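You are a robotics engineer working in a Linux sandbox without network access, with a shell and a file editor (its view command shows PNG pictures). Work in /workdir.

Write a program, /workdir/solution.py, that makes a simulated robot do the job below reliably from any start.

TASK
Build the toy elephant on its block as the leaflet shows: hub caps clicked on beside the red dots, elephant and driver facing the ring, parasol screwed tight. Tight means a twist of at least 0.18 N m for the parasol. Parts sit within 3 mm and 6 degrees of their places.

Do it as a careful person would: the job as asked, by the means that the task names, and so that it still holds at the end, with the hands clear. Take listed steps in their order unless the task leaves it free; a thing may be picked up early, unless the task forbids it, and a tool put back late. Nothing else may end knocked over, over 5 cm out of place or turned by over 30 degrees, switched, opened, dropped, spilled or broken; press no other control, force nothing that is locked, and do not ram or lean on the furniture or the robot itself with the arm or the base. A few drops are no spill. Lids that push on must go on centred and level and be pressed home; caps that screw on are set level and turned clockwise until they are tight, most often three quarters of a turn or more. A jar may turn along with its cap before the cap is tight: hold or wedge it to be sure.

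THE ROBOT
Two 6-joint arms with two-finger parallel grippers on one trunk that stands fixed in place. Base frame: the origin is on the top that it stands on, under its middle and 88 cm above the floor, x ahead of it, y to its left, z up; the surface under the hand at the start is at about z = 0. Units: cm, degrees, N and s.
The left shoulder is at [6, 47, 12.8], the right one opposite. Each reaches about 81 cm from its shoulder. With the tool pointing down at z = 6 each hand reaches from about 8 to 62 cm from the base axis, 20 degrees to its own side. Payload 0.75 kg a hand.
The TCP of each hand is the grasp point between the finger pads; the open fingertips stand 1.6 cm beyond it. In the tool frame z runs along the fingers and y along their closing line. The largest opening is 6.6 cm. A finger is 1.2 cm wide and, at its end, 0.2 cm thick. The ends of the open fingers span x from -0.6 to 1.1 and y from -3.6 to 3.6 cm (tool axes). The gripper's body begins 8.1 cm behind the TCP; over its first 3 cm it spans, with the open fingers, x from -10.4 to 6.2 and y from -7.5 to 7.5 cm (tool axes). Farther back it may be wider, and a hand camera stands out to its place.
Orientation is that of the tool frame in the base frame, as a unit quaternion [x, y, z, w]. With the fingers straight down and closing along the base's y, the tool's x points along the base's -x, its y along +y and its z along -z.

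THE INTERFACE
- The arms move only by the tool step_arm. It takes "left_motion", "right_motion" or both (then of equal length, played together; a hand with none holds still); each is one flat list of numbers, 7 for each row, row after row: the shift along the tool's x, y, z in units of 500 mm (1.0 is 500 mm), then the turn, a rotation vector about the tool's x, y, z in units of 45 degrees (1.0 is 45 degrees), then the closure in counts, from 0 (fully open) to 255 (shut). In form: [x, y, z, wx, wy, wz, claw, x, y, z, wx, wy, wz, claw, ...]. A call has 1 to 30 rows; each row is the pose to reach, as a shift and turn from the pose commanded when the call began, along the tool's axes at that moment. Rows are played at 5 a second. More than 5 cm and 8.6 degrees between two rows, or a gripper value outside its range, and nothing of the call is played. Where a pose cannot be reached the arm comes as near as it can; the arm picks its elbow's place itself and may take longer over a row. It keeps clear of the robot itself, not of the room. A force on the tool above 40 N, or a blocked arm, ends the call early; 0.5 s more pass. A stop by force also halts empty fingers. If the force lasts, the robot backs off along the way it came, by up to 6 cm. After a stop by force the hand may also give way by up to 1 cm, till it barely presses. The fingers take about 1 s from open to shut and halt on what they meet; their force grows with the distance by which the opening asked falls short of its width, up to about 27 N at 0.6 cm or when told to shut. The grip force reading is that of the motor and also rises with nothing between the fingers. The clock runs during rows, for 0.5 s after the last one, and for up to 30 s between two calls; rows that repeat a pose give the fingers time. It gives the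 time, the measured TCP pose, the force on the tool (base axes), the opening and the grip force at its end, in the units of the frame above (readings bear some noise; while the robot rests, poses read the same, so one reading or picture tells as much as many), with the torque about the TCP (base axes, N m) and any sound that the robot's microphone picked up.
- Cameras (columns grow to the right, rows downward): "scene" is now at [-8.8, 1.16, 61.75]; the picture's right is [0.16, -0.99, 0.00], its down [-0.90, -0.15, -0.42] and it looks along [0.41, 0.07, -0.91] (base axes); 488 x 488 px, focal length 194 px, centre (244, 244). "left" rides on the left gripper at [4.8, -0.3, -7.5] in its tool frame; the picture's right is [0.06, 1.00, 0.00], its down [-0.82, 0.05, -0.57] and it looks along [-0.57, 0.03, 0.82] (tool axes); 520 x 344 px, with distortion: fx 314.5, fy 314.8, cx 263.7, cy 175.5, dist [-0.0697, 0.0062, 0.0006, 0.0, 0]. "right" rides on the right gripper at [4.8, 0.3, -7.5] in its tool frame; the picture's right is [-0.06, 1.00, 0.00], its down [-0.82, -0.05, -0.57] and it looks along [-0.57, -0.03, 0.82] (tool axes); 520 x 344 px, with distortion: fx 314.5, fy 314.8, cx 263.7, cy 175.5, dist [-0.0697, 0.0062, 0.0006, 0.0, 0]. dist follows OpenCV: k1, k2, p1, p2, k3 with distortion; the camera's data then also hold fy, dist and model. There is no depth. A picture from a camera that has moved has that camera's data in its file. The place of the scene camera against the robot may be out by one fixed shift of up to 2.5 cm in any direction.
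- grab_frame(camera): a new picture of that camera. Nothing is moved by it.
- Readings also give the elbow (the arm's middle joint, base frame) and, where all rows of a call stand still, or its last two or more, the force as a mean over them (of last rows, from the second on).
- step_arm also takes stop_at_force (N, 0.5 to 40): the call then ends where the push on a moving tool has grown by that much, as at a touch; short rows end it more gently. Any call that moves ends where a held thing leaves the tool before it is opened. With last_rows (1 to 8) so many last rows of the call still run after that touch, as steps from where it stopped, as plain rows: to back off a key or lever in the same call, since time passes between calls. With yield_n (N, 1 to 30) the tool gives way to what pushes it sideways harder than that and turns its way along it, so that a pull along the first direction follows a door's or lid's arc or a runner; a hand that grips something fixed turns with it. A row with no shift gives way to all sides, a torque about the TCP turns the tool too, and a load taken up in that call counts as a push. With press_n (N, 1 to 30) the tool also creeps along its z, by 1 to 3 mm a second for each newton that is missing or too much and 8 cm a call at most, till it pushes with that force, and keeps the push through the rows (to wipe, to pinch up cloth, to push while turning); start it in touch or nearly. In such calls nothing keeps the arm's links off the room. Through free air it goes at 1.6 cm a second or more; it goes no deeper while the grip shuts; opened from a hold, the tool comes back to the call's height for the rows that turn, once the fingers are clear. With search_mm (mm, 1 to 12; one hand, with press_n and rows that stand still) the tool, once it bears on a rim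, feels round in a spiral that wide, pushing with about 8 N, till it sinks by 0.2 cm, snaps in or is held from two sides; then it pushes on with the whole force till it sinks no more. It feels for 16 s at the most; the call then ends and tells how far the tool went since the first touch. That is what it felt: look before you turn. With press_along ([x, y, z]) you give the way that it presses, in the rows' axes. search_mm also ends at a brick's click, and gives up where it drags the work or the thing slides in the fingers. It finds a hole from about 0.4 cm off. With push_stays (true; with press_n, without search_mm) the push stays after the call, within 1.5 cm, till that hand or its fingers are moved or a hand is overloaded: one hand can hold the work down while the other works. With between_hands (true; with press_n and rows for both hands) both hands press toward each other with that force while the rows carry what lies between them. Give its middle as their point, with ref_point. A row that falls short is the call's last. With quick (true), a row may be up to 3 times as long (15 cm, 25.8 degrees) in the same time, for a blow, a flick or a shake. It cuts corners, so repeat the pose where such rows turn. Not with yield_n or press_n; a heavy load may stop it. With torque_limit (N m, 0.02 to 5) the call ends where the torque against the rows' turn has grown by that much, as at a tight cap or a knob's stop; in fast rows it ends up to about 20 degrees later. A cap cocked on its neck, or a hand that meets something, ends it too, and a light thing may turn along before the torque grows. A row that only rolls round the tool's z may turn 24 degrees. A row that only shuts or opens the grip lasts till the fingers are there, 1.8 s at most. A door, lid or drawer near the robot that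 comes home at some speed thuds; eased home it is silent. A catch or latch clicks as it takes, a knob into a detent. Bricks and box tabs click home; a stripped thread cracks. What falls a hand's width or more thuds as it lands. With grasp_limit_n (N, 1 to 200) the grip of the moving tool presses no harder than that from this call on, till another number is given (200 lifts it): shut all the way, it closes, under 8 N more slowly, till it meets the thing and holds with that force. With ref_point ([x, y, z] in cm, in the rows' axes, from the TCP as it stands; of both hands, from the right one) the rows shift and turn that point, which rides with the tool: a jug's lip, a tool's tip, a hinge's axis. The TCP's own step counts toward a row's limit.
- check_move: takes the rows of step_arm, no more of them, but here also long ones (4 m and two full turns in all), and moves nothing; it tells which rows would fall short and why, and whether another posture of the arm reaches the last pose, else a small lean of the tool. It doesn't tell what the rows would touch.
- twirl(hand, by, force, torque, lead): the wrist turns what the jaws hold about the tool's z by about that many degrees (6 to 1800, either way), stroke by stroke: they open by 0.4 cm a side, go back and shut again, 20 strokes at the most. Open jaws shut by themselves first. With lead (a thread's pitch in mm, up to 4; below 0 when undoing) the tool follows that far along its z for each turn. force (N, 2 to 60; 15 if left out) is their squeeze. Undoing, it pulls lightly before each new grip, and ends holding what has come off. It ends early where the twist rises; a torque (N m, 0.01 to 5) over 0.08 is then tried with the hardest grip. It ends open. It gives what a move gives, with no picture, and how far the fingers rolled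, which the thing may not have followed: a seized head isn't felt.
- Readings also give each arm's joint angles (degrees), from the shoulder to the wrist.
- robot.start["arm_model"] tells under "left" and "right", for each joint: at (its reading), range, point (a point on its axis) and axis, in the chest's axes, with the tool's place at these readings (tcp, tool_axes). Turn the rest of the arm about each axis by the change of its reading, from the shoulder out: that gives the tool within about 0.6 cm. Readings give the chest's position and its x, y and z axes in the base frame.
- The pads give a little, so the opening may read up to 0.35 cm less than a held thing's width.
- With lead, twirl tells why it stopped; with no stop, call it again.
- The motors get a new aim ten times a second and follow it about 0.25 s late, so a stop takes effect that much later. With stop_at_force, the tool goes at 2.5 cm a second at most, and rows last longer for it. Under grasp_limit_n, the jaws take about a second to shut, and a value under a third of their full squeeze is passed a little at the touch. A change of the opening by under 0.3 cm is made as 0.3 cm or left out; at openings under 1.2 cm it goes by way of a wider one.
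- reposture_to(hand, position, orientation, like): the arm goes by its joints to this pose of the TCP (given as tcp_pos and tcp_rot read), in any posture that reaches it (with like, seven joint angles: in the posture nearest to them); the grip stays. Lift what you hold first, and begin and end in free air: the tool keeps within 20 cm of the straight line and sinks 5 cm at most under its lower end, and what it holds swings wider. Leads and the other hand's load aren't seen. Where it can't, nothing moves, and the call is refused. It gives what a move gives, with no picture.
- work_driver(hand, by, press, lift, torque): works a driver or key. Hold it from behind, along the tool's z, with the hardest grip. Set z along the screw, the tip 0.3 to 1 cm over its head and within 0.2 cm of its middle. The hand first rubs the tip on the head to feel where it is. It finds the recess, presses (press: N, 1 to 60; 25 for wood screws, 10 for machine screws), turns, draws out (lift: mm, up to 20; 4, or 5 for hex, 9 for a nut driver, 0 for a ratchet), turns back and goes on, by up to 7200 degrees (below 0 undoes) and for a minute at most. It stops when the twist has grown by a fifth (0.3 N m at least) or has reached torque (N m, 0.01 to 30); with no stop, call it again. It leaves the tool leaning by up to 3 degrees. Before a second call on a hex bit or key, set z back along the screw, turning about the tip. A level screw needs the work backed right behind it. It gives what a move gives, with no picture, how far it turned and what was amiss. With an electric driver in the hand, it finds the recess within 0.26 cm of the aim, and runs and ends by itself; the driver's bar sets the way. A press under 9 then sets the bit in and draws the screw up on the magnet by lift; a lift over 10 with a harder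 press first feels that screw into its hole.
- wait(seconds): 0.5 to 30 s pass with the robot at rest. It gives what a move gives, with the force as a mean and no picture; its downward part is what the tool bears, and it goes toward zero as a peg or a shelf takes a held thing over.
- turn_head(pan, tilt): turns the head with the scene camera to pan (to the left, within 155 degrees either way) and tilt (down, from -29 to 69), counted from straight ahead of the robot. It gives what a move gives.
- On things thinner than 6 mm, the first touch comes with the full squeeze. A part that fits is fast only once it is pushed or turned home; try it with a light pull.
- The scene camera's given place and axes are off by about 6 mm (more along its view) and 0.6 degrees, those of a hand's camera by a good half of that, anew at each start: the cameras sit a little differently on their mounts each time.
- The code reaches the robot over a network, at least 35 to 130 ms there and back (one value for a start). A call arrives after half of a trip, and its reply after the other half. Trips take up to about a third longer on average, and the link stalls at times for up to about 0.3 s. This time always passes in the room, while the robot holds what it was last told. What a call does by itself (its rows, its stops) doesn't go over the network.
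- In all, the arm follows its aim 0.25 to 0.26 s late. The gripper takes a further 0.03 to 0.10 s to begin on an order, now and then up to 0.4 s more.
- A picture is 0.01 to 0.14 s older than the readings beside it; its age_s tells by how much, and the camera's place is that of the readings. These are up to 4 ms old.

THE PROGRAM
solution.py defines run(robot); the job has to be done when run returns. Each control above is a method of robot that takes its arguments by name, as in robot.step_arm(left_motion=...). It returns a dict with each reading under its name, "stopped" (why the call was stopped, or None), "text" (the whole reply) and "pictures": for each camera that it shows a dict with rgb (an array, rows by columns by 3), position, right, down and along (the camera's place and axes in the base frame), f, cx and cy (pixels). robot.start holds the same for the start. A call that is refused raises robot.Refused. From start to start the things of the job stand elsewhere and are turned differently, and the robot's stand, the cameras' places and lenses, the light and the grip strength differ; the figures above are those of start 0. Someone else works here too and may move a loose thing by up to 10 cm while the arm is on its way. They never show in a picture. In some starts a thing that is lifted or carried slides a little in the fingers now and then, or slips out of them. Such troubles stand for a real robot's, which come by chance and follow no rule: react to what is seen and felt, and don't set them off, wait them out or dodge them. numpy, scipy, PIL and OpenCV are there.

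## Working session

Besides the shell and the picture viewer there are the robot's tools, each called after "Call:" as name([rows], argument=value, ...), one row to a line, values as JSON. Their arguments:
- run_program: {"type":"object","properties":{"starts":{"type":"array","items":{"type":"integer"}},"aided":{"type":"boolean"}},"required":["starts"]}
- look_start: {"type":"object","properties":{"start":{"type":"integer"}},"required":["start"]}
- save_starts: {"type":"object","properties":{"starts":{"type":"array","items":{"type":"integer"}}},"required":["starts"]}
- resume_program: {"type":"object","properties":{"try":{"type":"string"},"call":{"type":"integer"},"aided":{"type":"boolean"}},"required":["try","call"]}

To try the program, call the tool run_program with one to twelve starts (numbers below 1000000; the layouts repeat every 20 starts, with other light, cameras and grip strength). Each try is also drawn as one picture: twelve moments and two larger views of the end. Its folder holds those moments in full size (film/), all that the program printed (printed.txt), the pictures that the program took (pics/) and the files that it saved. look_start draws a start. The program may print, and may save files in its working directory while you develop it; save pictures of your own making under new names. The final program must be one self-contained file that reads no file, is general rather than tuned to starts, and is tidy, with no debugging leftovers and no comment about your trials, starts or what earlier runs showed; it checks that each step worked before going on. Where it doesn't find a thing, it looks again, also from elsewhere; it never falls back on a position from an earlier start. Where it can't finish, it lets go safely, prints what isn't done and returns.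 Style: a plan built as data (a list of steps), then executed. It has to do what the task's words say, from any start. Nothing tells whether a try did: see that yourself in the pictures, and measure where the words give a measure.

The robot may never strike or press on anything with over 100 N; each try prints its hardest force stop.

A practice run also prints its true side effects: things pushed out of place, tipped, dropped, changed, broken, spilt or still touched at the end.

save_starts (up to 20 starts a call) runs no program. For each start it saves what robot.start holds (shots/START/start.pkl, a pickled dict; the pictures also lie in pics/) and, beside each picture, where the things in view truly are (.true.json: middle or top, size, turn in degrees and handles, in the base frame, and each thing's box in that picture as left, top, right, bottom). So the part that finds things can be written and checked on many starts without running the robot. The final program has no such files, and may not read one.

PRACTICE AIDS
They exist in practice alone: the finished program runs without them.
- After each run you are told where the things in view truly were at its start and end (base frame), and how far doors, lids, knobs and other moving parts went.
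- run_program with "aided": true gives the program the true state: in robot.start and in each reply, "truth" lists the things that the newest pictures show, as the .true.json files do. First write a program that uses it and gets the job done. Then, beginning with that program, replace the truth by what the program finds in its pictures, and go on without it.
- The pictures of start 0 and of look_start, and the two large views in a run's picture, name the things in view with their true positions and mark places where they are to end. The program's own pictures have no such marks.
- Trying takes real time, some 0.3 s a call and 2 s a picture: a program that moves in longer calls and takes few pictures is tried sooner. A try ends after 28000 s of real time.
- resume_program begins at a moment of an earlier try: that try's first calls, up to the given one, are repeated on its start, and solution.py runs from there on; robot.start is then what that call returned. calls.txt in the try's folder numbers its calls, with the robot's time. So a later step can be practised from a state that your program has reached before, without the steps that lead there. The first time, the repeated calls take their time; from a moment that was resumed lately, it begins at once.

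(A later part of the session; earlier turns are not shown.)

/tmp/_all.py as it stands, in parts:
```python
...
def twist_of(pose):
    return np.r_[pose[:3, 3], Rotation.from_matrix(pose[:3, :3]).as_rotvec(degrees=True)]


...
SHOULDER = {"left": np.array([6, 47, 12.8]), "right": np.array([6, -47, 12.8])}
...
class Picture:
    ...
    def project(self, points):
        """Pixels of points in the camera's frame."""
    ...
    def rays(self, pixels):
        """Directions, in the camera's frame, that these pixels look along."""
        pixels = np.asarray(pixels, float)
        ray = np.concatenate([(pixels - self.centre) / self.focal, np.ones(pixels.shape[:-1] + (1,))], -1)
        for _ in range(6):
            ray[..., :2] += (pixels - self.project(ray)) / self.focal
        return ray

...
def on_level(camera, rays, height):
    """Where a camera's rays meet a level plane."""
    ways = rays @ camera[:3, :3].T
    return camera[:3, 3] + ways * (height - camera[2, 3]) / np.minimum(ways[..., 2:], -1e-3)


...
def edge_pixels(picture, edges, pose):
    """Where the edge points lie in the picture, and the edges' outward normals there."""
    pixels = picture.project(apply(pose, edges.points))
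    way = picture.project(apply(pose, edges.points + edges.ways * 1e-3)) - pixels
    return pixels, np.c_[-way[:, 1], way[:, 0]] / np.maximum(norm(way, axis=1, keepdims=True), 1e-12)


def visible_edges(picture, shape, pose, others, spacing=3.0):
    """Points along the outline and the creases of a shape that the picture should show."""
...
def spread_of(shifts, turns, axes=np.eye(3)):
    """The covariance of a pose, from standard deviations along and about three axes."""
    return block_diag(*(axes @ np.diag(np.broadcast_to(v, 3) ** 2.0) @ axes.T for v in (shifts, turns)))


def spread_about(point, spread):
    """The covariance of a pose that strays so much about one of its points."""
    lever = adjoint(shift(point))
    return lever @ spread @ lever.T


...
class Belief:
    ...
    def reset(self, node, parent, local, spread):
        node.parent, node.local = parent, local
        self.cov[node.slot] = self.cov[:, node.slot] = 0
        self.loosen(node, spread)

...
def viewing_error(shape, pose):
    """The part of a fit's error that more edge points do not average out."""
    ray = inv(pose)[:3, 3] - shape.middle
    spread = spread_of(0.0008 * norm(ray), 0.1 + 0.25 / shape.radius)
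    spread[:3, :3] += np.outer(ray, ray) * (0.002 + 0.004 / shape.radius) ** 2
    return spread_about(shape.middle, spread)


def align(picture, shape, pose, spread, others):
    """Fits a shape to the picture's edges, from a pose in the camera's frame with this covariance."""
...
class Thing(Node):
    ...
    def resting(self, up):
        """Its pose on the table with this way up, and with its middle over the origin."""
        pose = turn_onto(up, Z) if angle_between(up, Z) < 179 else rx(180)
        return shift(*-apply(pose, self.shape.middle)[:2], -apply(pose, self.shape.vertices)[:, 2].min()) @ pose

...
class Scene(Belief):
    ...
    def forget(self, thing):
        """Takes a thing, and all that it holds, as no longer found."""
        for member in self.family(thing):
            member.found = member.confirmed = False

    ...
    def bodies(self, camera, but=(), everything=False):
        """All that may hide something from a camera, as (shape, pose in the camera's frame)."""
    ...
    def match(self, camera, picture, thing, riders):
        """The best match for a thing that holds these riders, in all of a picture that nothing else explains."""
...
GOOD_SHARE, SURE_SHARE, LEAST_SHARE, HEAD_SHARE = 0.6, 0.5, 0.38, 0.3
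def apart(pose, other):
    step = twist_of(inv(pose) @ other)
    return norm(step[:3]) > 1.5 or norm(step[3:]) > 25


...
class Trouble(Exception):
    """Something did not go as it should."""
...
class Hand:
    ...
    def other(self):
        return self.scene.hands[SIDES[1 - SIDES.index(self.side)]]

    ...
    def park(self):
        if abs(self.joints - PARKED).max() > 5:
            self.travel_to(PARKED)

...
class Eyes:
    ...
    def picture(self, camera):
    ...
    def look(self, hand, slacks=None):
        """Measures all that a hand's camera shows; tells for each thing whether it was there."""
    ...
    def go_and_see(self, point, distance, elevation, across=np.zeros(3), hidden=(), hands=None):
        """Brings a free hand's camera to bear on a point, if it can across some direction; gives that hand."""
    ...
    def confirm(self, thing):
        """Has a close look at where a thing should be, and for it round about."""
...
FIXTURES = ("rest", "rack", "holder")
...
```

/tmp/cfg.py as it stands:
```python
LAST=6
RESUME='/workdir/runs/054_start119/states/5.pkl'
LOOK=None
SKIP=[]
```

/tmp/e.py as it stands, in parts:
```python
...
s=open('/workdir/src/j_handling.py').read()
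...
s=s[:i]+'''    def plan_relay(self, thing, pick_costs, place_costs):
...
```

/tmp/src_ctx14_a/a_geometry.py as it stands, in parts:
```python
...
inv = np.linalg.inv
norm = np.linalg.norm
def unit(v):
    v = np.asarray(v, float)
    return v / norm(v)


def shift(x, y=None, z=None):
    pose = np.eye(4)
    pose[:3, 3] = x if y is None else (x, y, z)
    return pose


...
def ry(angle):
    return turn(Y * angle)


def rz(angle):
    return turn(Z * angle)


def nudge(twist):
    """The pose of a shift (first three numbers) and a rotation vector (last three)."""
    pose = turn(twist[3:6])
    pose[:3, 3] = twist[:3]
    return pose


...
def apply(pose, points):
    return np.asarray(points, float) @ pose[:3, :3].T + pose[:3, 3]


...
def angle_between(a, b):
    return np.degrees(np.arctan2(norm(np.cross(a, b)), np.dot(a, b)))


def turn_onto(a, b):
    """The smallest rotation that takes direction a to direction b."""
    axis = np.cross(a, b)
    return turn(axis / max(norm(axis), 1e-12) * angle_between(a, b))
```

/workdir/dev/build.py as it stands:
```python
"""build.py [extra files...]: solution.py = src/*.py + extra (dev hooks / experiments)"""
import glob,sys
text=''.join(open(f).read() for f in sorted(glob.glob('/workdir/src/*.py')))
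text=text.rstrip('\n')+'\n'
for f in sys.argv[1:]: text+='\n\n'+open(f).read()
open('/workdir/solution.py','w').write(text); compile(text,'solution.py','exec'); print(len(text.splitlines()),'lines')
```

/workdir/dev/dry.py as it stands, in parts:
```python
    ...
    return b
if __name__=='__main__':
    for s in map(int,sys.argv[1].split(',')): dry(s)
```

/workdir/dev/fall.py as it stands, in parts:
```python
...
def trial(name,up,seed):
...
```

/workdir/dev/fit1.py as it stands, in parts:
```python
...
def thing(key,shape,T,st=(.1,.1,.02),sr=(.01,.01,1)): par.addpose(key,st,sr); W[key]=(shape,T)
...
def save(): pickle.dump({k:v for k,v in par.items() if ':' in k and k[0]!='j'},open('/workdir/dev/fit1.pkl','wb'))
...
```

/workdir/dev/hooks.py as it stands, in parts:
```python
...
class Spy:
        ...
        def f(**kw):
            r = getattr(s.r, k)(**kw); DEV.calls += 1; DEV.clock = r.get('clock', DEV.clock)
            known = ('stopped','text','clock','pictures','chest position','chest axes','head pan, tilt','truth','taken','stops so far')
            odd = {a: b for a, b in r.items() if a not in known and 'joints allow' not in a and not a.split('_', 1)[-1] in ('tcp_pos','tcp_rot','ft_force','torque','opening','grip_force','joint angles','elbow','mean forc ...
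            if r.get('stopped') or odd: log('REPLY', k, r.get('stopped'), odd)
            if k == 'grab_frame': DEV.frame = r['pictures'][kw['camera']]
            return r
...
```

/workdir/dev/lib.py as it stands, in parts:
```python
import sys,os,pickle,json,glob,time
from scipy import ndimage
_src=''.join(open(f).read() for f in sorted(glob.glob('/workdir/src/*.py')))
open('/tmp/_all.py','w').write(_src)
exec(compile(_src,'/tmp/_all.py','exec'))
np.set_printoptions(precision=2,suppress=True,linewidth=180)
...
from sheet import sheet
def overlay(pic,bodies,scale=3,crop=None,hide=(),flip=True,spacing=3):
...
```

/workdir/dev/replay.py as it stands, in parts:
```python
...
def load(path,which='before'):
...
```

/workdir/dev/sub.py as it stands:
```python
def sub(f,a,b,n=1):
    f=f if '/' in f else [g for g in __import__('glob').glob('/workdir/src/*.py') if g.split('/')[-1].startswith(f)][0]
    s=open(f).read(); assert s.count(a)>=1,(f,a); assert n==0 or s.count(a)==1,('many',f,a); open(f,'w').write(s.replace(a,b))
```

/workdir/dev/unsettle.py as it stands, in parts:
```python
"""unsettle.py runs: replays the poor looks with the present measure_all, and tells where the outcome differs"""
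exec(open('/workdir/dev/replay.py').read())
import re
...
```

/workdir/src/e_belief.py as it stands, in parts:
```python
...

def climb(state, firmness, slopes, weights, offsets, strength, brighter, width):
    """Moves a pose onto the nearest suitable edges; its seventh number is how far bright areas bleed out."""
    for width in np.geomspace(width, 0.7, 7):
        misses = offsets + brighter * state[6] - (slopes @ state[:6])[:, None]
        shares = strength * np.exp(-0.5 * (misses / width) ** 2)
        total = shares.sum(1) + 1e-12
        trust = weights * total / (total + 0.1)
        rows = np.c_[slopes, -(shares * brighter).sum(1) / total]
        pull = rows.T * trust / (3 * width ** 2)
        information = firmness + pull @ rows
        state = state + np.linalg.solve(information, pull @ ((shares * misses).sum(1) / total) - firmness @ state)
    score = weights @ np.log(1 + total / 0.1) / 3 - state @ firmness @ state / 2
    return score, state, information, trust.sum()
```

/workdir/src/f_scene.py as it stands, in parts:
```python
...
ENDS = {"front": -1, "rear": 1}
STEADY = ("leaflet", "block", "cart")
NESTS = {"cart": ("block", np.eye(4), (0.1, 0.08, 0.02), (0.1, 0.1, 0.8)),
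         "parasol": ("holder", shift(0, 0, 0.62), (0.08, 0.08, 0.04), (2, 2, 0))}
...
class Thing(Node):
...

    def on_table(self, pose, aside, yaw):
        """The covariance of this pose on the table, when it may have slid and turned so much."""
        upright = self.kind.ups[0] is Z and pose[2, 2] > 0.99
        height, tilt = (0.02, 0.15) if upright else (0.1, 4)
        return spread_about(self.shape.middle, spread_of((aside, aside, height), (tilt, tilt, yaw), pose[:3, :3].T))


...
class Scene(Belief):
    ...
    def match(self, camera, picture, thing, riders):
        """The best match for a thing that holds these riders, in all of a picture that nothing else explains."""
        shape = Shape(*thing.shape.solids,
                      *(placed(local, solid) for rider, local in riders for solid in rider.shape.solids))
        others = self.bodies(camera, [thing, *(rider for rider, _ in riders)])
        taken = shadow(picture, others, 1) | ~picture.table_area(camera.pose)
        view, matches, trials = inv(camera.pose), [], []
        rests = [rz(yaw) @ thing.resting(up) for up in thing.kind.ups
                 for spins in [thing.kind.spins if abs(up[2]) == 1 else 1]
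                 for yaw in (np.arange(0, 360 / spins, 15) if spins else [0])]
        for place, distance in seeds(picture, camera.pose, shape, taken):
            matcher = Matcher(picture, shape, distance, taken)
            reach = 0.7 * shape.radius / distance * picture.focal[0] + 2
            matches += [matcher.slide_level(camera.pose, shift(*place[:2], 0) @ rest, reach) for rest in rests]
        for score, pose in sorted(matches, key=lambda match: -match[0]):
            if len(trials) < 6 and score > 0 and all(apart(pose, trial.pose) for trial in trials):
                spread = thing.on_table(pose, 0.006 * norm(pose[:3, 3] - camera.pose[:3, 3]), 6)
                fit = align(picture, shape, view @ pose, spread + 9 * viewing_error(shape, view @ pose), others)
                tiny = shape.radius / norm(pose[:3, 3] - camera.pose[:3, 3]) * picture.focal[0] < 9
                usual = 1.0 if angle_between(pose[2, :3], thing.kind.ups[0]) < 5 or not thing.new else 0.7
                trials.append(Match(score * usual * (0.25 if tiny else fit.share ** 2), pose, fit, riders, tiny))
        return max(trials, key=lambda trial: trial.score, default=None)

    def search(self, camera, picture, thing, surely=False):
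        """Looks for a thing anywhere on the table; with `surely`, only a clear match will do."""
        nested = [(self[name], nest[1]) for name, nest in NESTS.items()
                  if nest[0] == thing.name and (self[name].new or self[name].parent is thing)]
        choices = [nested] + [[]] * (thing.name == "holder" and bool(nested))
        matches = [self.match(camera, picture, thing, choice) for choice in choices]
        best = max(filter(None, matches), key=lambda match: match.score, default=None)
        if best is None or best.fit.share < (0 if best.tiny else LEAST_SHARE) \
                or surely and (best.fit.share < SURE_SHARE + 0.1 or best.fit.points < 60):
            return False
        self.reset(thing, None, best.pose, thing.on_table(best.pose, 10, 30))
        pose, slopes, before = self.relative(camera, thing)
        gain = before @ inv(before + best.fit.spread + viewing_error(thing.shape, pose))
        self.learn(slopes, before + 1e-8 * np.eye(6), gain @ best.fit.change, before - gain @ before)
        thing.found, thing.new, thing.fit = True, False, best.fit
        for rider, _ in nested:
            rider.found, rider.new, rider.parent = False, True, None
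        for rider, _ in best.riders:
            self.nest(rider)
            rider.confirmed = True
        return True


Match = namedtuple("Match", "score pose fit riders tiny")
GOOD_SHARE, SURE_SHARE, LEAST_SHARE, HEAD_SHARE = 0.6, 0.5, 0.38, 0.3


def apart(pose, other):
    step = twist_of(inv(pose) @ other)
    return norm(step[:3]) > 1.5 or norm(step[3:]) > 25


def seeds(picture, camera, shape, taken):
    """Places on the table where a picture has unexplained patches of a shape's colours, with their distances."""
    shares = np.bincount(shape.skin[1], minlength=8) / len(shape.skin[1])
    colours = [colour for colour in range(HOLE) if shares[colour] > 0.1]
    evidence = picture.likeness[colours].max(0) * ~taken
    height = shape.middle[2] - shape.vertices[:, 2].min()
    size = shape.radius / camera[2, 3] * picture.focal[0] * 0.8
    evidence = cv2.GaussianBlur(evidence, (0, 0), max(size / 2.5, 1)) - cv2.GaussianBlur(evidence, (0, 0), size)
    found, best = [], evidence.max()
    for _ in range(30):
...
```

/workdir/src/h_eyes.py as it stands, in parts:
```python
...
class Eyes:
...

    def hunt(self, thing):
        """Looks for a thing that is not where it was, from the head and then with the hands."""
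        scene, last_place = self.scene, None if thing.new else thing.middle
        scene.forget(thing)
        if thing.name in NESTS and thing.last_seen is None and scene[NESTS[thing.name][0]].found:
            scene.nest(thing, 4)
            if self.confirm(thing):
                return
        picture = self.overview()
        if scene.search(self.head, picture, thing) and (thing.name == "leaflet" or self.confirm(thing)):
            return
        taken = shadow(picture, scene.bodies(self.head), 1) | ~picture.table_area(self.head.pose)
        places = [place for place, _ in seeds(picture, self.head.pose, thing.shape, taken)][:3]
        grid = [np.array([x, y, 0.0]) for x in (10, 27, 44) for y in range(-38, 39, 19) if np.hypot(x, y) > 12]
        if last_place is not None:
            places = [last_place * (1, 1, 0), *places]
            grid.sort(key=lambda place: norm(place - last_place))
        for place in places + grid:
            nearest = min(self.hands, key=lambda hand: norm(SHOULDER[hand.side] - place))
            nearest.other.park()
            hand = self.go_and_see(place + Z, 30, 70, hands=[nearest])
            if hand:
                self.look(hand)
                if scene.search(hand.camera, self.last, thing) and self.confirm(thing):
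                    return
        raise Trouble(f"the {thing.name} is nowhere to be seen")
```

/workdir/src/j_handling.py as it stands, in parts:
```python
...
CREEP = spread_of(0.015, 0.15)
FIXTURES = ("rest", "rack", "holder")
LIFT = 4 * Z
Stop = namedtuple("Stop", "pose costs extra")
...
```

View /tmp/a.png

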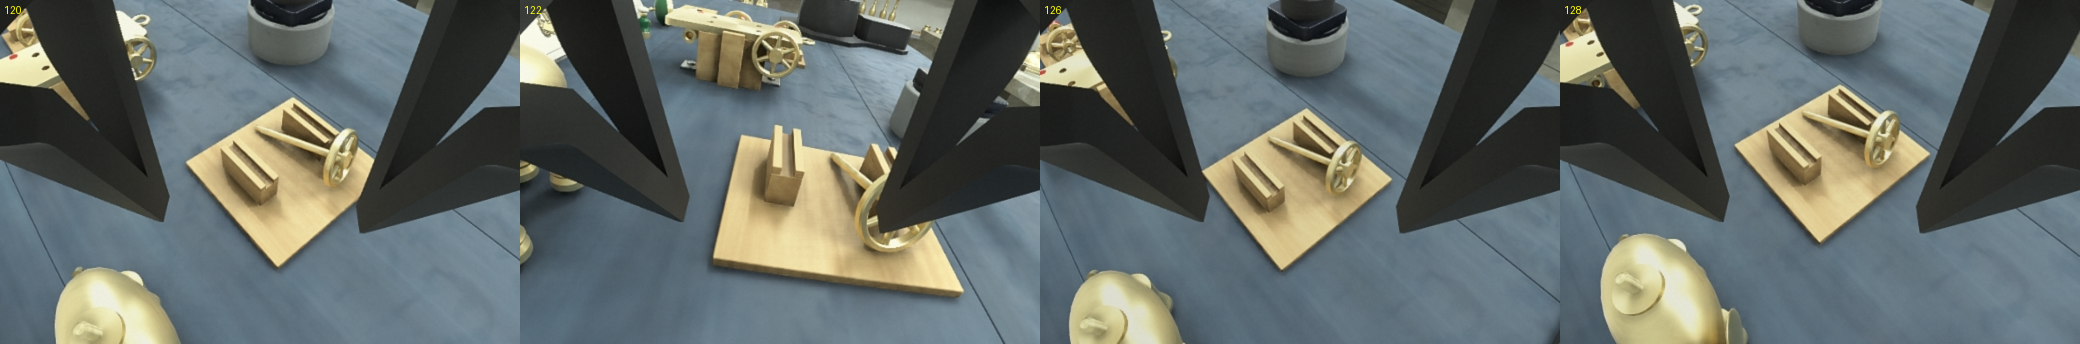

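```bash
cd /workdir; sed -n 1,88p src/a_geometry.py | grep -n "^def \|^[A-Z]" ; cat > /tmp/p1.py <<'EOF'
exec(open('/workdir/dev/replay.py').read())

class Tracer:
    """Slides a shape's edges over those edges of a picture that no known body explains."""
    BORDER = 200

    def __init__(self, picture, others):
        self.picture = picture
        across, down = (cv2.Sobel(picture.smooth, -1, *way, scale=0.25) for way in ((1, 0), (0, 1)))
        doubled = ((across + 1j * down) ** 2).sum(2)
        known = np.zeros(doubled.shape, np.uint8)
        for body in others:
            edges = visible_edges(picture, *body, others, 2)
            known[tuple(np.round(edge_pixels(picture, edges, body[1])[0]).astype(int).T[::-1])] = 1
        doubled *= (1 - cv2.dilate(known, np.ones((5, 5), np.uint8))) / (abs(doubled) + 15 ** 2)
        self.field = np.pad(cv2.GaussianBlur(np.dstack([doubled.real, doubled.imag]).astype(np.float32), (0, 0), 1.0), ((self.BORDER,) * 2,) * 2 + ((0, 0),))

    def slide(self, shape, pose, reach):
        edges = visible_edges(self.picture, shape, pose, [])
        if len(edges.points) < 20:
            return -np.inf, pose
        pixels, normals = edge_pixels(self.picture, edges, pose)
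        cells, doubled = np.round(pixels).astype(int), (normals @ (1, 1j)) ** 2 * edges.weights
        low, high = cells.min(0), cells.max(0) + 1
        stamp = np.zeros((*(high - low)[::-1], 2), np.float32)
        stamp[tuple((cells - low).T[::-1])] = np.c_[doubled.real, doubled.imag]
        (x0, y0), (x1, y1) = low + self.BORDER - reach, high + self.BORDER + reach
        _, score, _, best = cv2.minMaxLoc(cv2.matchTemplate(self.field[y0:y1, x0:x1], stamp, cv2.TM_CCORR))
        middle = (low + high) / 2
        before, after = self.picture.rays([middle, middle + np.array(best) - reach])
        return score / np.sqrt(edges.weights.sum()), turn_onto(before, after) @ pose

def trace(self, camera, picture, thing, place):
    shape, view, others = thing.shape, inv(camera.pose), self.bodies(camera, [thing])
    tracer = Tracer(picture, others)
    reach = min(int(7 / norm(apply(view, place)) * picture.focal[0]), 190)
    matches = []
    step = np.clip(35 / shape.radius, 6, 20)
    for tilt in np.arange(0, 180.1, 15):
        for yaw in np.linspace(0, 360, int(360 / step * np.sin(np.radians(tilt))) + 1, endpoint=False):
            pose = rz(yaw) @ ry(tilt) @ shift(-shape.middle)
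            low = apply(pose, shape.vertices)[:, 2].min()
            score, slid = tracer.slide(shape, view @ shift(*place[:2], 0.8 - low) @ pose, reach)
            middle = apply(slid, shape.middle)
            slid = camera.pose @ slid
            matches.append((score, shift(on_level(camera.pose, middle, 0.8 - low) - apply(slid, shape.middle)) @ slid))
    trials = []
    for score, pose in sorted(matches, key=lambda m: -m[0]):
        if len(trials) < 8 and all(norm(apply(pose,shape.middle)-apply(t[1],shape.middle)) > 1 or angle_between(pose[:3,2],t[1][:3,2]) > 16 for t in trials):
            ray = unit(inv(view @ pose)[:3, 3] - shape.middle)
            spread = spread_of(0.15, (7, 7, 0.1)); spread[:3,:3] += np.outer(ray, ray) * 1.0
            fit = align(picture, shape, view @ pose, spread_about(shape.middle, spread), others)
            trials.append((score, pose, fit))
    return trials

if __name__ == '__main__':
  for a in sys.argv[1:]:
    run, call, name, *pl = a.split(':')
    sc,L,R,eyes,cam,p,d=load(f'/workdir/runs/{run}/looks/{call}.pkl','after')
    th=sc[name]; place=np.array([float(v) for v in pl[0].split(',')]) if pl else th.middle
    t=time.time(); tr=trace(sc,cam,p,th,place)
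    print(a,'place',place,'%.1fs'%(time.time()-t))
    for score,pose,fit in sorted(tr,key=lambda t:-t[2].support*t[2].share)[:4]:
        P=pose@nudge(fit.change); print('   %.2f'%score,apply(P,th.shape.middle),P[:3,2],'low %.2f'%apply(P,th.shape.vertices)[:,2].min(),'share %.2f/%d'%(fit.share,fit.points))
EOF
python3 /tmp/p1.py "054_start129:120:rear axle" "054_start129:126:rear axle" "054_start129:128:rear axle" "054_start129:132:rear axle" "054_start129:134:rear axle"; grep -n "search.*True" runs/054_start129/log.txt | tail -3;  grep -n "STEP\|TROUBLE\|HUNT\|CONFIRM\|search\|REPLY\|INSPECT" runs/054_start118/log.txt | tail -32 | head -16| cut -c1-130
```

```text
17:X, Y, Z = np.eye(3)
22:def unit(v):
27:def shift(x, y=None, z=None):
33:def turn(rotvec):
39:def rx(angle):
43:def ry(angle):
47:def rz(angle):
51:def nudge(twist):
58:def twist_of(pose):
62:def frame(origin, z, x):
71:def apply(pose, points):
75:def heading(v):
79:def angle_between(a, b):
83:def turn_onto(a, b):
054_start129:120:rear axle place [17.23 15.74  3.01] 4.0s
   4.04 [12.56 13.36  2.61] [ 0.22 -0.96 -0.2 ] low 1.04 share 0.59/197
   3.40 [13.93 13.92  4.41] [ 0.55 -0.79  0.25] low 0.99 share 0.52/206
   3.22 [14.28 14.2   4.06] [ 0.36 -0.93  0.01] low 1.64 share 0.42/149
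   3.15 [15.44 15.24  3.92] [-0.72  0.02 -0.69] low 0.58 share 0.31/266
054_start129:126:rear axle place [17.22 15.74  3.01] 3.7s
   3.34 [12.21 13.6   2.45] [ 0.31 -0.95 -0.07] low 0.35 share 0.60/161
   3.81 [12.17 12.7   1.94] [ 0.28 -0.95 -0.11] low 0.00 share 0.58/160
   3.42 [13.49 14.06  4.34] [ 0.59 -0.7   0.41] low 0.35 share 0.51/175
   3.30 [13.25 13.45  3.73] [ 0.46 -0.87  0.17] low 0.63 share 0.52/168
054_start129:128:rear axle place [17.22 15.74  3.01] 3.9s
   3.51 [12.72 13.62  2.83] [ 0.2  -0.96 -0.21] low 1.31 share 0.61/195
   3.15 [12.72 13.39  2.75] [ 0.37 -0.93 -0.04] low 0.52 share 0.56/163
   3.22 [13.43 13.48  3.53] [ 0.44 -0.9   0.06] low 0.89 share 0.53/173
   3.08 [13.2  13.84  3.44] [ 0.65 -0.67  0.35] low -0.36 share 0.53/172
054_start129:132:rear axle place [17.21 15.74  3.01] 3.4s
   4.54 [12.23 13.53  2.68] [ 0.25 -0.96 -0.1 ] low 0.70 share 0.60/170
   3.52 [13.   14.45  4.9 ] [ 0.5  -0.64  0.59] low 0.37 share 0.54/194
   3.96 [12.2  13.6   2.69] [ 0.29 -0.96 -0.05] low 0.51 share 0.59/158
   3.68 [11.72 13.94  1.91] [ 0.11 -0.92 -0.38] low -0.03 share 0.55/183
054_start129:134:rear axle place [17.21 15.74  3.  ] 3.5s
   3.08 [13.4  13.85  4.34] [ 0.53 -0.78  0.34] low 0.60 share 0.61/156
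   2.93 [13.72 13.24  4.48] [ 0.35 -0.94  0.01] low 2.07 share 0.62/141
   3.22 [13.06 13.36  3.59] [ 0.38 -0.92  0.07] low 0.92 share 0.62/138
   3.58 [12.17 13.02  2.12] [ 0.35 -0.94  0.02] low -0.32 share 0.63/129
367:[234 549] search right rear axle True [ 46.49 -21.06   1.47] up [ 0.95  0.03 -0.32] share 0.45
373:[238 559] search left rear axle True [28.22 -1.86  1.36] up [ 0.97  0.   -0.23] share 0.40
387:[248 592] search right rear axle True [11.62 14.27  1.36] up [ 0.97  0.01 -0.23] share 0.68
338:[247 569] CONFIRM rest True
343:[251 583] CONFIRM rear wheel True
347:[253 586] INSPECT front wheel True [ 3.35  0.59 26.58]
348:[253 586] STEP front wheel
353:[256 600] TROUBLE the front wheel is not where it was
367:[261 614] CONFIRM parasol True
372:[266 630] CONFIRM rest True
377:[270 644] CONFIRM front cap True
381:[272 648] INSPECT front wheel True [ 3.29  0.51 19.37]
382:[272 648] STEP front wheel
387:[274 656] TROUBLE the front wheel is not where it was
401:[279 672] CONFIRM parasol True
406:[283 687] CONFIRM elephant True
411:[286 699] CONFIRM rear cap True
415:[288 703] INSPECT front wheel True [ 3.23  0.54 19.23]
416:[288 703] STEP front wheel
```

```bash
cd /workdir; cat > /tmp/p2.py <<'EOF'
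exec(open('/workdir/dev/replay.py').read())
View = namedtuple("View", "picture camera others")

def stray_edges(picture, others):
    """The picture's edges that no known body explains, each with its strength and its direction doubled."""
    across, down = (cv2.Sobel(picture.smooth, -1, *way, scale=0.25) for way in ((1, 0), (0, 1)))
    doubled, known = ((across + 1j * down) ** 2).sum(2), np.zeros(picture.rgb.shape[:2], np.uint8)
    for shape, pose in others:
        pixels = edge_pixels(picture, visible_edges(picture, shape, pose, others, 2), pose)[0]
        known[tuple(np.round(pixels).astype(int).T[::-1])] = 1
    doubled *= (1 - cv2.dilate(known, np.ones((4, 4), np.uint8))) / (abs(doubled) + 15 ** 2)
    return cv2.GaussianBlur(np.float32(np.dstack([doubled.real, doubled.imag])), (0, 0), 1.0)

def slide_edges(picture, field, shape, pose, reach):
    """The best match of a shape's edges within so many pixels of a pose: its score, and the ray to its middle."""
    edges = visible_edges(picture, shape, pose, [])
    if len(edges.points) < 20:
        return -np.inf, Z
    pixels, normals = edge_pixels(picture, edges, pose)
    cells, doubled = np.round(pixels).astype(int), (normals @ (1, 1j)) ** 2 * edges.weights
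    low, high = cells.min(0), cells.max(0) + 1
    stamp = np.zeros((*(high - low)[::-1], 2), np.float32)
    stamp[tuple((cells - low).T[::-1])] = np.c_[doubled.real, doubled.imag]
    area = np.pad(field, ((reach, reach), (reach, reach), (0, 0)))[low[1]:high[1] + 2 * reach, low[0]:high[0] + 2 * reach]
    _, score, _, best = cv2.minMaxLoc(cv2.matchTemplate(area, stamp, cv2.TM_CCORR))
    return score / np.sqrt(edges.weights.sum()), picture.rays(picture.project(apply(pose, shape.middle)) + best - reach)

def guesses(view, thing, place):
    picture, camera, others = view
    shape, field, matches = thing.shape, stray_edges(picture, others), []
    reach = int(7 / norm(place - camera[:3, 3]) * picture.focal[0])
    ups = thing.kind.ups if thing.kind.spins else [ry(tilt)[:3, 2] for tilt in range(0, 181, 15)]
    step = np.clip(35 / shape.radius, 8, 20)
    for up, level, yaw in product(ups, LEVELS, np.arange(0, 360, step)):
        pose = shift(*place[:2], level) @ rz(yaw) @ thing.resting(up)
        middle = apply(pose, shape.middle)
        score, ray = slide_edges(picture, field, shape, inv(camera) @ pose, reach)
        turned = turn_onto(middle - camera[:3, 3], camera[:3, :3] @ ray)
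        matches.append((score, shift(on_level(camera, ray, middle[2])) @ turned @ shift(-middle) @ pose))
    chosen = []
    for score, pose in sorted(matches, key=lambda m: -m[0]):
        if len(chosen) < NG and all(norm(apply(pose,shape.middle)-apply(t,shape.middle)) > 1 or angle_between(pose[:3,2],t[:3,2]) > 16 for t in chosen):
            chosen.append(pose)
    return chosen

def trace(views, thing, place):
    shape, trials = thing.shape, []
    for first in range(len(views)):
        for pose in guesses(views[first], thing, place):
            ray = unit(inv(pose)[:3] @ views[first].camera[:, 3] - shape.middle)
            spread = spread_about(shape.middle, spread_of(0.15, 7) + block_diag(1.5 * np.outer(ray, ray), np.zeros((3, 3))))
            fits = []
            for picture, camera, others in (views[first:] + views[:first]) * 2:
                fits.append(align(picture, shape, inv(camera) @ pose, spread, others))
                pose = pose @ nudge(fits[-1].change)
                spread = 2 * fits[-1].spread + viewing_error(shape, inv(camera) @ pose) + spread_about(shape.middle, spread_of(0.1, 2))
            trials.append((sum(f.support * (f.share - 0.3) for f in fits[-len(views):]), pose, fits[-len(views):]))
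    return sorted(trials, key=lambda t: -t[0])
LEVELS=(0.5,3.0); NG=8
if __name__ == '__main__':
  for a in sys.argv[1:]:
    run, calls, name, *pl = a.split(':'); views=[]
    for call in calls.split(','):
        sc,L,R,eyes,cam,p,d=load(f'/workdir/runs/{run}/looks/{call}.pkl','after')
        th=sc[name]; views.append(View(p,cam.pose,sc.bodies(cam,[th])))
    place=np.array([float(v) for v in pl[0].split(',')]) if pl else th.middle
    t=time.time(); tr=trace(views,th,place)
    print(a,'place',place,'%.1fs'%(time.time()-t),[v.camera[:3,2] for v in views])
    for score,P,fits in tr[:4]:
        print('   %.1f'%score,apply(P,th.shape.middle),P[:3,2],'low %.2f'%apply(P,th.shape.vertices)[:,2].min(),*['%.2f/%d'%(fit.share,fit.points) for fit in fits])
    ims=[overlay(v.picture,[(th.shape,inv(v.camera)@tr[0][1])],2,(220,170),v.others) for v in views]
    W=Image.new('RGB',(440*len(ims),340)); [W.paste(im,(440*k,0)) for k,im in enumerate(ims)]; W.save('/tmp/tr_%s.png'%calls.replace(',','_'))
EOF
(python3 /tmp/p2.py "054_start129:122,128:rear axle" "054_start129:132,134:rear axle" "054_start129:122,132:rear axle" > /tmp/o1.txt 2>&1 & python3 /tmp/p2.py "054_start118:253,256:front wheel" "054_start118:251,272:front wheel" "054_start118:272,274:front wheel" > /tmp/o2.txt 2>&1; wait); cat /tmp/o1.txt /tmp/o2.txt; grep -o "spoked wheel middle [^;]*" runs/054_start118/*.txt | tail -3
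```

```text
054_start129:122,128:rear axle place [17.22 15.74  3.01] 28.6s [array([-0.12, -0.82, -0.56]), array([-0.38, -0.43, -0.82])]
   37.0 [11.57 12.53  1.24] [ 0.25 -0.95 -0.17] low -0.46 0.60/146 0.54/116
   27.6 [12.84 13.14  2.43] [ 0.42 -0.91 -0.05] low 0.26 0.57/159 0.42/136
   22.8 [11.97 12.78  1.76] [ 0.4  -0.91 -0.05] low -0.44 0.55/140 0.43/98
   15.1 [14.26 13.53  4.31] [ 0.56 -0.82  0.13] low 1.39 0.49/182 0.29/143
054_start129:132,134:rear axle place [17.21 15.74  3.  ] 17.4s [array([-0.14, -0.32, -0.94]), array([-0.5 , -0.17, -0.85])]
   65.9 [11.87 13.21  1.79] [ 0.18 -0.95 -0.24] low 0.43 0.65/163 0.66/164
   59.5 [12.67 13.54  3.15] [ 0.2  -0.96 -0.21] low 1.67 0.58/185 0.65/168
   54.5 [12.16 13.47  2.5 ] [ 0.25 -0.96 -0.1 ] low 0.54 0.63/149 0.60/170
   52.3 [12.26 13.53  2.56] [ 0.28 -0.96 -0.1 ] low 0.60 0.61/164 0.61/149
054_start129:122,132:rear axle place [17.21 15.74  3.01] 25.8s [array([-0.12, -0.82, -0.56]), array([-0.14, -0.32, -0.94])]
   67.5 [11.92 13.23  1.88] [ 0.18 -0.95 -0.25] low 0.54 0.65/173 0.64/173
   66.2 [11.92 13.24  1.89] [ 0.18 -0.95 -0.25] low 0.55 0.64/170 0.65/172
   31.5 [12.37 13.49  2.8 ] [ 0.24 -0.95 -0.19] low 1.23 0.59/169 0.42/148
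   18.9 [13.27 14.17  5.48] [ 0.49 -0.73  0.47] low 1.29 0.53/187 0.24/112
054_start118:253,256:front wheel place [24.02 -4.2   3.83] 18.5s [array([-0.6 ,  0.39, -0.7 ]), array([-0.03, -0.63, -0.78])]
   86.4 [25.15 -2.55  1.76] [ 0.06 -0.6  -0.8 ] low 0.11 0.67/246 0.65/180
   84.5 [25.15 -2.53  1.72] [-0.06  0.6   0.8 ] low 0.08 0.67/243 0.65/178
   81.3 [25.13 -2.54  1.72] [-0.06  0.59  0.8 ] low 0.09 0.65/243 0.65/180
   77.2 [25.13 -2.53  1.71] [-0.06  0.59  0.8 ] low 0.08 0.64/236 0.64/180
054_start118:251,272:front wheel place [24.01 -4.14  3.91] 14.6s [array([-0.27,  0.52, -0.81]), array([-0.68,  0.22, -0.7 ])]
   51.1 [25.19 -2.56  1.8 ] [-0.07  0.61  0.79] low 0.13 0.66/185 0.76/50
   47.9 [25.2  -2.56  1.8 ] [ 0.07 -0.61 -0.79] low 0.14 0.65/182 0.77/48
   32.5 [23.66 -7.18  4.86] [-0.08  0.92  0.39] low 2.57 0.67/149 0.32/157
   32.4 [23.64 -7.21  4.98] [ 0.07 -0.92 -0.38] low 2.68 0.66/153 0.33/156
054_start118:272,274:front wheel place [24.02 -4.13  3.91] 17.0s [array([-0.68,  0.22, -0.7 ]), array([-0.12,  0.98, -0.13])]
   53.7 [24.69 -2.54  1.57] [ 0.05 -0.64 -0.77] low -0.16 0.66/185 0.57/139
   48.5 [24.87 -2.47  1.54] [ 0.03 -0.64 -0.77] low -0.18 0.65/181 0.52/143
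   22.3 [24.41  0.02  0.92] [-0.04  0.49  0.87] low -0.48 0.63/130 0.31/88
   10.2 [26.08 -4.77  4.88] [ 0.11 -0.95 -0.3 ] low 2.53 0.50/151 0.27/378
```

```bash
cd /workdir; cat > /tmp/e4.py <<'EOF'
exec(open('/workdir/dev/sub.py').read())
open('/workdir/src/d_vision.py','a').write('''class Tracer:
    """Slides a shape's edges over those of a picture that no known body explains, whatever their colours."""

    BORDER = 200

    def __init__(self, picture, camera, others):
        self.picture, self.camera, self.others = picture, camera, others
        across, down = (cv2.Sobel(picture.smooth, -1, *way, scale=0.25) for way in ((1, 0), (0, 1)))
        doubled, known = ((across + 1j * down) ** 2).sum(2), np.zeros(picture.rgb.shape[:2], np.uint8)
        for shape, pose in others:
            pixels = edge_pixels(picture, visible_edges(picture, shape, pose, others, 2), pose)[0]
            known[tuple(np.round(pixels).astype(int).T[::-1])] = 1
        doubled *= (1 - cv2.dilate(known, np.ones((4, 4), np.uint8))) / (abs(doubled) + 15 ** 2)
        doubled = np.pad(doubled, self.BORDER)
        self.field = cv2.GaussianBlur(np.float32(np.dstack([doubled.real, doubled.imag])), (0, 0), 1.0)

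    def slide_level(self, shape, pose, reach):
        """The best match within so many cm of a pose in the base frame, at its height: its score, and its pose."""
        picture, seen, middle = self.picture, inv(self.camera) @ pose, apply(pose, shape.middle)
        edges, ray = visible_edges(picture, shape, seen, []), apply(seen, shape.middle)
        if len(edges.points) < 20:
            return -np.inf, pose
        pixels, normals = edge_pixels(picture, edges, seen)
        cells, doubled = np.round(pixels).astype(int), (normals @ (1, 1j)) ** 2 * edges.weights
        low, high = cells.min(0), cells.max(0) + 1
        stamp = np.zeros((*(high - low)[::-1], 2), np.float32)
        stamp[tuple((cells - low).T[::-1])] = np.c_[doubled.real, doubled.imag]
        steps = min(int(reach / norm(ray) * picture.focal[0]), self.BORDER)
        (x0, y0), (x1, y1) = low + self.BORDER - steps, high + self.BORDER + steps
        _, score, _, best = cv2.minMaxLoc(cv2.matchTemplate(self.field[y0:y1, x0:x1], stamp, cv2.TM_CCORR))
        place, eye = on_level(self.camera, picture.rays(picture.project(ray) + best - steps), middle[2]), self.camera[:3, 3]
        return score / np.sqrt(edges.weights.sum()), \\
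            shift(place) @ turn_onto(middle - eye, place - eye) @ shift(-middle) @ pose


''')
sub('d_','''        place, eye = on_level(self.camera, picture.rays(picture.project(ray) + best - steps), middle[2]), self.camera[:3, 3]
''','''        place = on_level(self.camera, picture.rays(picture.project(ray) + best - steps), middle[2])
        eye = self.camera[:3, 3]
''')
sub('f_','''            rider.confirmed = True
        return True

''','''            rider.confirmed = True
        return True

    def trace(self, tracers, thing, place):
        """Looks in pictures from several sides for a thing that lies anyhow near a place, on or against others."""
        shape, trials = thing.shape, []
        ups = thing.kind.ups if thing.kind.spins else [ry(tilt)[:3, 2] for tilt in range(0, 181, 15)]
        poses = [shift(*place[:2], level) @ rz(yaw) @ thing.resting(up) for up in ups for level in (0.5, 3, 5.5)
                 for yaw in np.arange(0, 360, np.clip(35 / shape.radius, 8, 20))]
        for first, tracer in enumerate(tracers):
            guesses = []
            for _, pose in sorted((tracer.slide_level(shape, pose, 7) for pose in poses), key=lambda match: -match[0]):
                if len(guesses) < 10 and all(thing.differs(pose, guess) for guess in guesses):
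                    guesses.append(pose)
            trials += [align_all(tracers[first:] + tracers[:first], shape, pose) for pose in guesses]
        pose, fits = max(trials, key=lambda trial: sum(fit.support * (fit.share - 0.3) for fit in trial[1]))
        if min(fit.share for fit in fits) > SURE_SHARE and apply(pose, shape.vertices)[:, 2].min() > -0.7:
            self.reset(thing, None, pose, spread_about(shape.middle, spread_of(0.3, 2)))
            thing.found = True
        return thing.found

''')
sub('f_','''def apart(pose, other):
    step = twist_of(inv(pose) @ other)
    return norm(step[:3]) > 1.5 or norm(step[3:]) > 25


''','')
sub('f_','all(apart(pose, trial.pose) for trial in trials)','all(thing.differs(pose, trial.pose) for trial in trials)')
sub('f_','''    def on_table(self, pose''','''    def differs(self, pose, other):
        """Whether two poses are too far apart for a fit to get from one to the other."""
        off = inv(pose) @ other
        turned = norm(twist_of(off)[3:]) if self.kind.spins else angle_between(off[:3, 2], Z)
        return norm(apply(off, self.shape.middle) - self.shape.middle) > 1.3 or turned > 20

    def on_table(self, pose''')
sub('e_','''def climb(state''','''def align_all(tracers, shape, pose):
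    """Fits a shape to several pictures in turn, from a guess made in the first; gives its pose and the last fits."""
    ray, fits = unit(apply(inv(pose), tracers[0].camera[:3, 3]) - shape.middle), []
    spread = spread_about(shape.middle, spread_of(0.15, 7) + block_diag(1.5 * np.outer(ray, ray), np.zeros((3, 3))))
    for tracer in tracers * 2:
        fits.append(align(tracer.picture, shape, inv(tracer.camera) @ pose, spread, tracer.others))
        pose = pose @ nudge(fits[-1].change)
        spread = 2 * fits[-1].spread + spread_about(shape.middle, spread_of(0.12, 2))
    return pose, fits[len(tracers):]


def climb(state''')
sub('h_','''    def hunt(self, thing):''','''    def rummage(self, thing, place):
        """Looks from two sides for a thing that has fallen near a place; tells whether it is there."""
        tracers, way = [], np.zeros(3)
        nearest = min(self.hands, key=lambda hand: norm(SHOULDER[hand.side] - place))
        nearest.other.park()
        for elevation in (70, 50):
            hand = self.go_and_see((*place[:2], 2), 25, elevation, way, hands=[nearest])
            if not hand:
                return False
            self.look(hand)
            tracers.append(Tracer(self.last, hand.camera.pose, self.scene.bodies(hand.camera)))
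            way = hand.camera.pose[:3, 2]
        return self.scene.trace(tracers, thing, place) and self.confirm(thing)

    def hunt(self, thing):''')
sub('h_','''        if last_place is not None:
            places = [last_place * (1, 1, 0), *places]
''','''        if last_place is not None:
            if self.rummage(thing, last_place):
                return
            places = [last_place * (1, 1, 0), *places]
''')
sub('h_','''                    return
        raise Trouble(f"the {thing.name} is nowhere to be seen")''','''                    return
        others = [other for other in scene.things.values() if other.found and other.parent is None]
        if thing.new or not any(self.rummage(thing, other.middle) for other in others if other.name != "leaflet"):
            raise Trouble(f"the {thing.name} is nowhere to be seen")''')
EOF
python3 /tmp/e4.py; awk 'length>120' src/*; cat > dev/trace.py <<'EOF'
"""trace.py run:call,call:name[:x,y,z]"""
exec(open('/workdir/dev/replay.py').read())
for a in sys.argv[1:]:
    run, calls, name, *pl = a.split(':'); views=[]
    for call in calls.split(','):
        sc,L,R,eyes,cam,p,d=load(f'/workdir/runs/{run}/looks/{call}.pkl','after')
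        th=sc[name]; old=th.pose; sc.forget(th); views.append(Tracer(p,cam.pose,sc.bodies(cam)))
    place=np.array([float(v) for v in pl[0].split(',')]) if pl else th.middle
    t=time.time(); ok=sc.trace(views,th,place)
    print(a,'place',place,'%.1fs'%(time.time()-t),ok,th.middle,th.pose[:3,2],'low %.2f'%apply(th.pose,th.shape.vertices)[:,2].min(),'was',apply(old,th.shape.middle),old[:3,2],flush=True)
EOF
grep "look" runs/054_start120/log.txt | head -16 | cut -c1-200
```

```text
[6 17] look right rack:0.67/232 parasol:0.62/176 holder:0.84/103 front_wheel:0.59/108 rear_wheel:0.65/96 driver:0.66/65 front_cap:0.63/26 rear_cap:0.00/0? cpu 0.3
[9 28] look left cart:0.76/378 block:0.72/155 rack:0.75/275 seat:0.72/198 holder:0.77/49 driver:0.76/40 rear_wheel:0.62/123 front_wheel:0.61/118 rear_cap:0.61/38 front_cap:0.00/4? cpu 0.3
[11 34] look left elephant:0.59/409 cart:0.73/135 block:0.72/120 rear_axle:0.57/150 cpu 0.2
[14 42] look left rest:0.69/488 rear_axle:0.60/179 front_axle:0.64/159 saddle:0.60/251 elephant:0.63/203 cart:0.74/42 block:0.71/23? seat:0.00/1? cpu 0.2
[16 48] look left cart:0.70/221 block:0.68/194 rack:0.00/6? seat:0.69/272 driver:0.50/17? rear_wheel:0.73/51 front_wheel:0.00/7? parasol:0.00/0? rear_cap:0.57/25 front_cap:0.00/0? cpu 0.2
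[18 51] look left cart:0.69/207 block:0.70/182 rack:0.00/5? seat:0.71/294 rear_wheel:0.74/29 front_wheel:0.00/0? rear_cap:0.00/0? front_cap:0.00/0? cpu 0.1
[21 55] look left cart:0.73/237 block:0.65/165 rack:0.76/36 seat:0.71/338 rear_wheel:0.00/0? front_wheel:0.00/0? rear_cap:0.00/0? front_cap:0.00/0? cpu 0.1
[24 60] look left cart:0.74/115 block:0.70/242 rack:0.00/6? seat:0.70/329 rear_wheel:0.71/27 front_wheel:0.00/0? rear_cap:0.00/0? front_cap:0.00/0? cpu 0.1
[26 64] look left seat:0.71/330 cpu 0.0
[32 74] look left seat:0.68/271 cpu 0.1
[34 80] look left rest:0.79/506 front_axle:0.59/375 rear_axle:0.49/218 seat:0.72/115 block:0.72/15? cart:0.00/5? cpu 0.3
[36 83] look left rest:0.79/518 front_axle:0.57/423 rear_axle:0.53/200 seat:0.70/120 cpu 0.1
[39 87] look left rest:0.79/479 front_axle:0.56/514 rear_axle:0.58/116 seat:0.67/131 cpu 0.2
[43 93] look left rest:0.69/335 front_axle:0.59/507 rear_axle:0.53/321 seat:0.73/102 block:0.72/31 cart:0.00/0? cpu 0.2
[45 97] look left front_axle:0.65/506 cart:0.73/245 block:0.71/188 rack:0.63/167 seat:0.57/88 driver:0.00/0? rear_wheel:0.59/60 cpu 0.2
[47 100] look left front_axle:0.66/509 cart:0.72/203 block:0.73/212 driver:0.00/0? rack:0.70/83 seat:0.74/30 cpu 0.1
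```

```bash
cd /workdir; cat > /tmp/e5.py <<'EOF'
exec(open('/workdir/dev/sub.py').read())
sub('h_','''        others = [other for other in scene.things.values() if other.found and other.parent is None]
        if thing.new or not any(self.rummage(thing, other.middle) for other in others if other.name != "leaflet"):
''','''        fixtures = [scene[name] for name in (*FIXTURES, "block") if scene[name].found]
        if thing.new or not any(self.rummage(thing, fixture.middle) for fixture in fixtures):
''')
sub('j_','FIXTURES = ("rest", "rack", "holder")\n','')
sub('f_','STEADY = ("leaflet", "block", "cart")\n','STEADY, FIXTURES = ("leaflet", "block", "cart"), ("rest", "rack", "holder")\n')
EOF
python3 /tmp/e5.py; (python3 dev/trace.py "054_start129:122,128:rear axle" "054_start129:132,134:rear axle" "054_start120:6,9:front wheel" "054_start120:6,9:driver" "054_start120:9,16:seat" "054_start120:14,34:front axle" > /tmp/o1.txt 2>&1 & python3 dev/trace.py "054_start118:253,256:front wheel" "054_start118:251,272:front wheel" "054_start118:251,256:front cap" "054_start120:6,9:rear cap" "054_start120:11,14:front wheel:20,20,2" "054_start120:6,9:saddle:15,-12,2" "054_start120:6,9:front axle:15,-12,2" > /tmp/o2.txt 2>&1; wait); cat /tmp/o1.txt /tmp/o2.txt
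```

```text
054_start129:122,128:rear axle place [17.22 15.74  3.01] 43.6s True [11.67 12.6   1.35] [ 0.26 -0.95 -0.15] low -0.39 was [17.22 15.74  3.01] [-0.03 -0.98  0.18]
054_start129:132,134:rear axle place [17.21 15.74  3.  ] 27.7s True [11.83 13.18  1.72] [ 0.18 -0.95 -0.24] low 0.35 was [17.21 15.74  3.  ] [-0.03 -0.98  0.18]
054_start120:6,9:front wheel place [ 16.3  -15.83   2.99] 9.5s True [ 16.36 -15.65   3.08] [ 0.43  0.9  -0.02] low 0.70 was [ 16.3  -15.83   2.99] [ 0.44  0.9  -0.  ]
054_start120:6,9:driver place [26.95 -4.3   1.97] 6.9s True [27.   -4.2   2.05] [ 0.01 -0.05  1.  ] low 0.04 was [26.95 -4.3   1.97] [ 0. -0.  1.]
054_start120:9,16:seat place [18.3  11.33  0.99] 26.7s True [18.61 11.53  1.03] [0.02 0.02 1.  ] low 0.01 was [18.3  11.33  0.99] [0. 0. 1.]
054_start120:14,34:front axle place [12.48 26.12  2.95] 41.6s True [12.48 26.12  2.94] [-0.4  -0.92 -0.01] low 0.59 was [12.48 26.12  2.95] [-0.4  -0.92 -0.  ]
054_start118:253,256:front wheel place [24.02 -4.2   3.83] 26.9s True [25.14 -2.55  1.75] [ 0.06 -0.6  -0.8 ] low 0.11 was [24.02 -4.2   3.83] [-0.08  0.9   0.44]
054_start118:251,272:front wheel place [24.01 -4.14  3.91] 19.5s True [25.2  -2.57  1.8 ] [ 0.07 -0.61 -0.79] low 0.14 was [24.01 -4.14  3.91] [-0.1   0.95  0.31]
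054_start118:251,256:front cap place [ 23.71 -10.79   3.08] 16.0s True [ 24.14 -10.87   3.14] [ 0.08 -1.    0.04] low 2.31 was [ 23.71 -10.79   3.08] [ 0.1 -1.  -0. ]
054_start120:6,9:rear cap place [  7.49 -18.59   2.99] 4.8s False [  7.49 -18.59   2.99] [-0.44 -0.9   0.  ] low 2.19 was [  7.49 -18.59   2.99] [-0.44 -0.9   0.  ]
054_start120:11,14:front wheel:20,20,2 place [20. 20.  2.] 16.6s False [ 16.26 -16.07   2.99] [ 0.43  0.9  -0.  ] low 0.61 was [ 16.26 -16.07   2.99] [ 0.43  0.9  -0.  ]
054_start120:6,9:saddle:15,-12,2 place [ 15. -12.   2.] 7.9s False [19.94 43.71  1.72] [ 0. -0.  1.] low -0.00 was [19.94 43.71  1.72] [ 0. -0.  1.]
054_start120:6,9:front axle:15,-12,2 place [ 15. -12.   2.] 16.9s False [12.51 26.3   3.  ] [-0.4  -0.92 -0.  ] low 0.62 was [12.51 26.3   3.  ] [-0.4  -0.92 -0.  ]
```

```bash
cd /workdir; python3 dev/mk.py 11; python3 -c "import ast;ast.parse(open('solution.py').read())"; python3 -m pyflakes /tmp/_all.py 2>&1 | head; cp -r src /tmp/src_ctx14_b; df -h /workdir | tail -1; du -sh runs
```

```text
2652 lines
python3.13: No module named pyflakes
/dev/vda        252G   16G   66G  20% /
15G	runs
```

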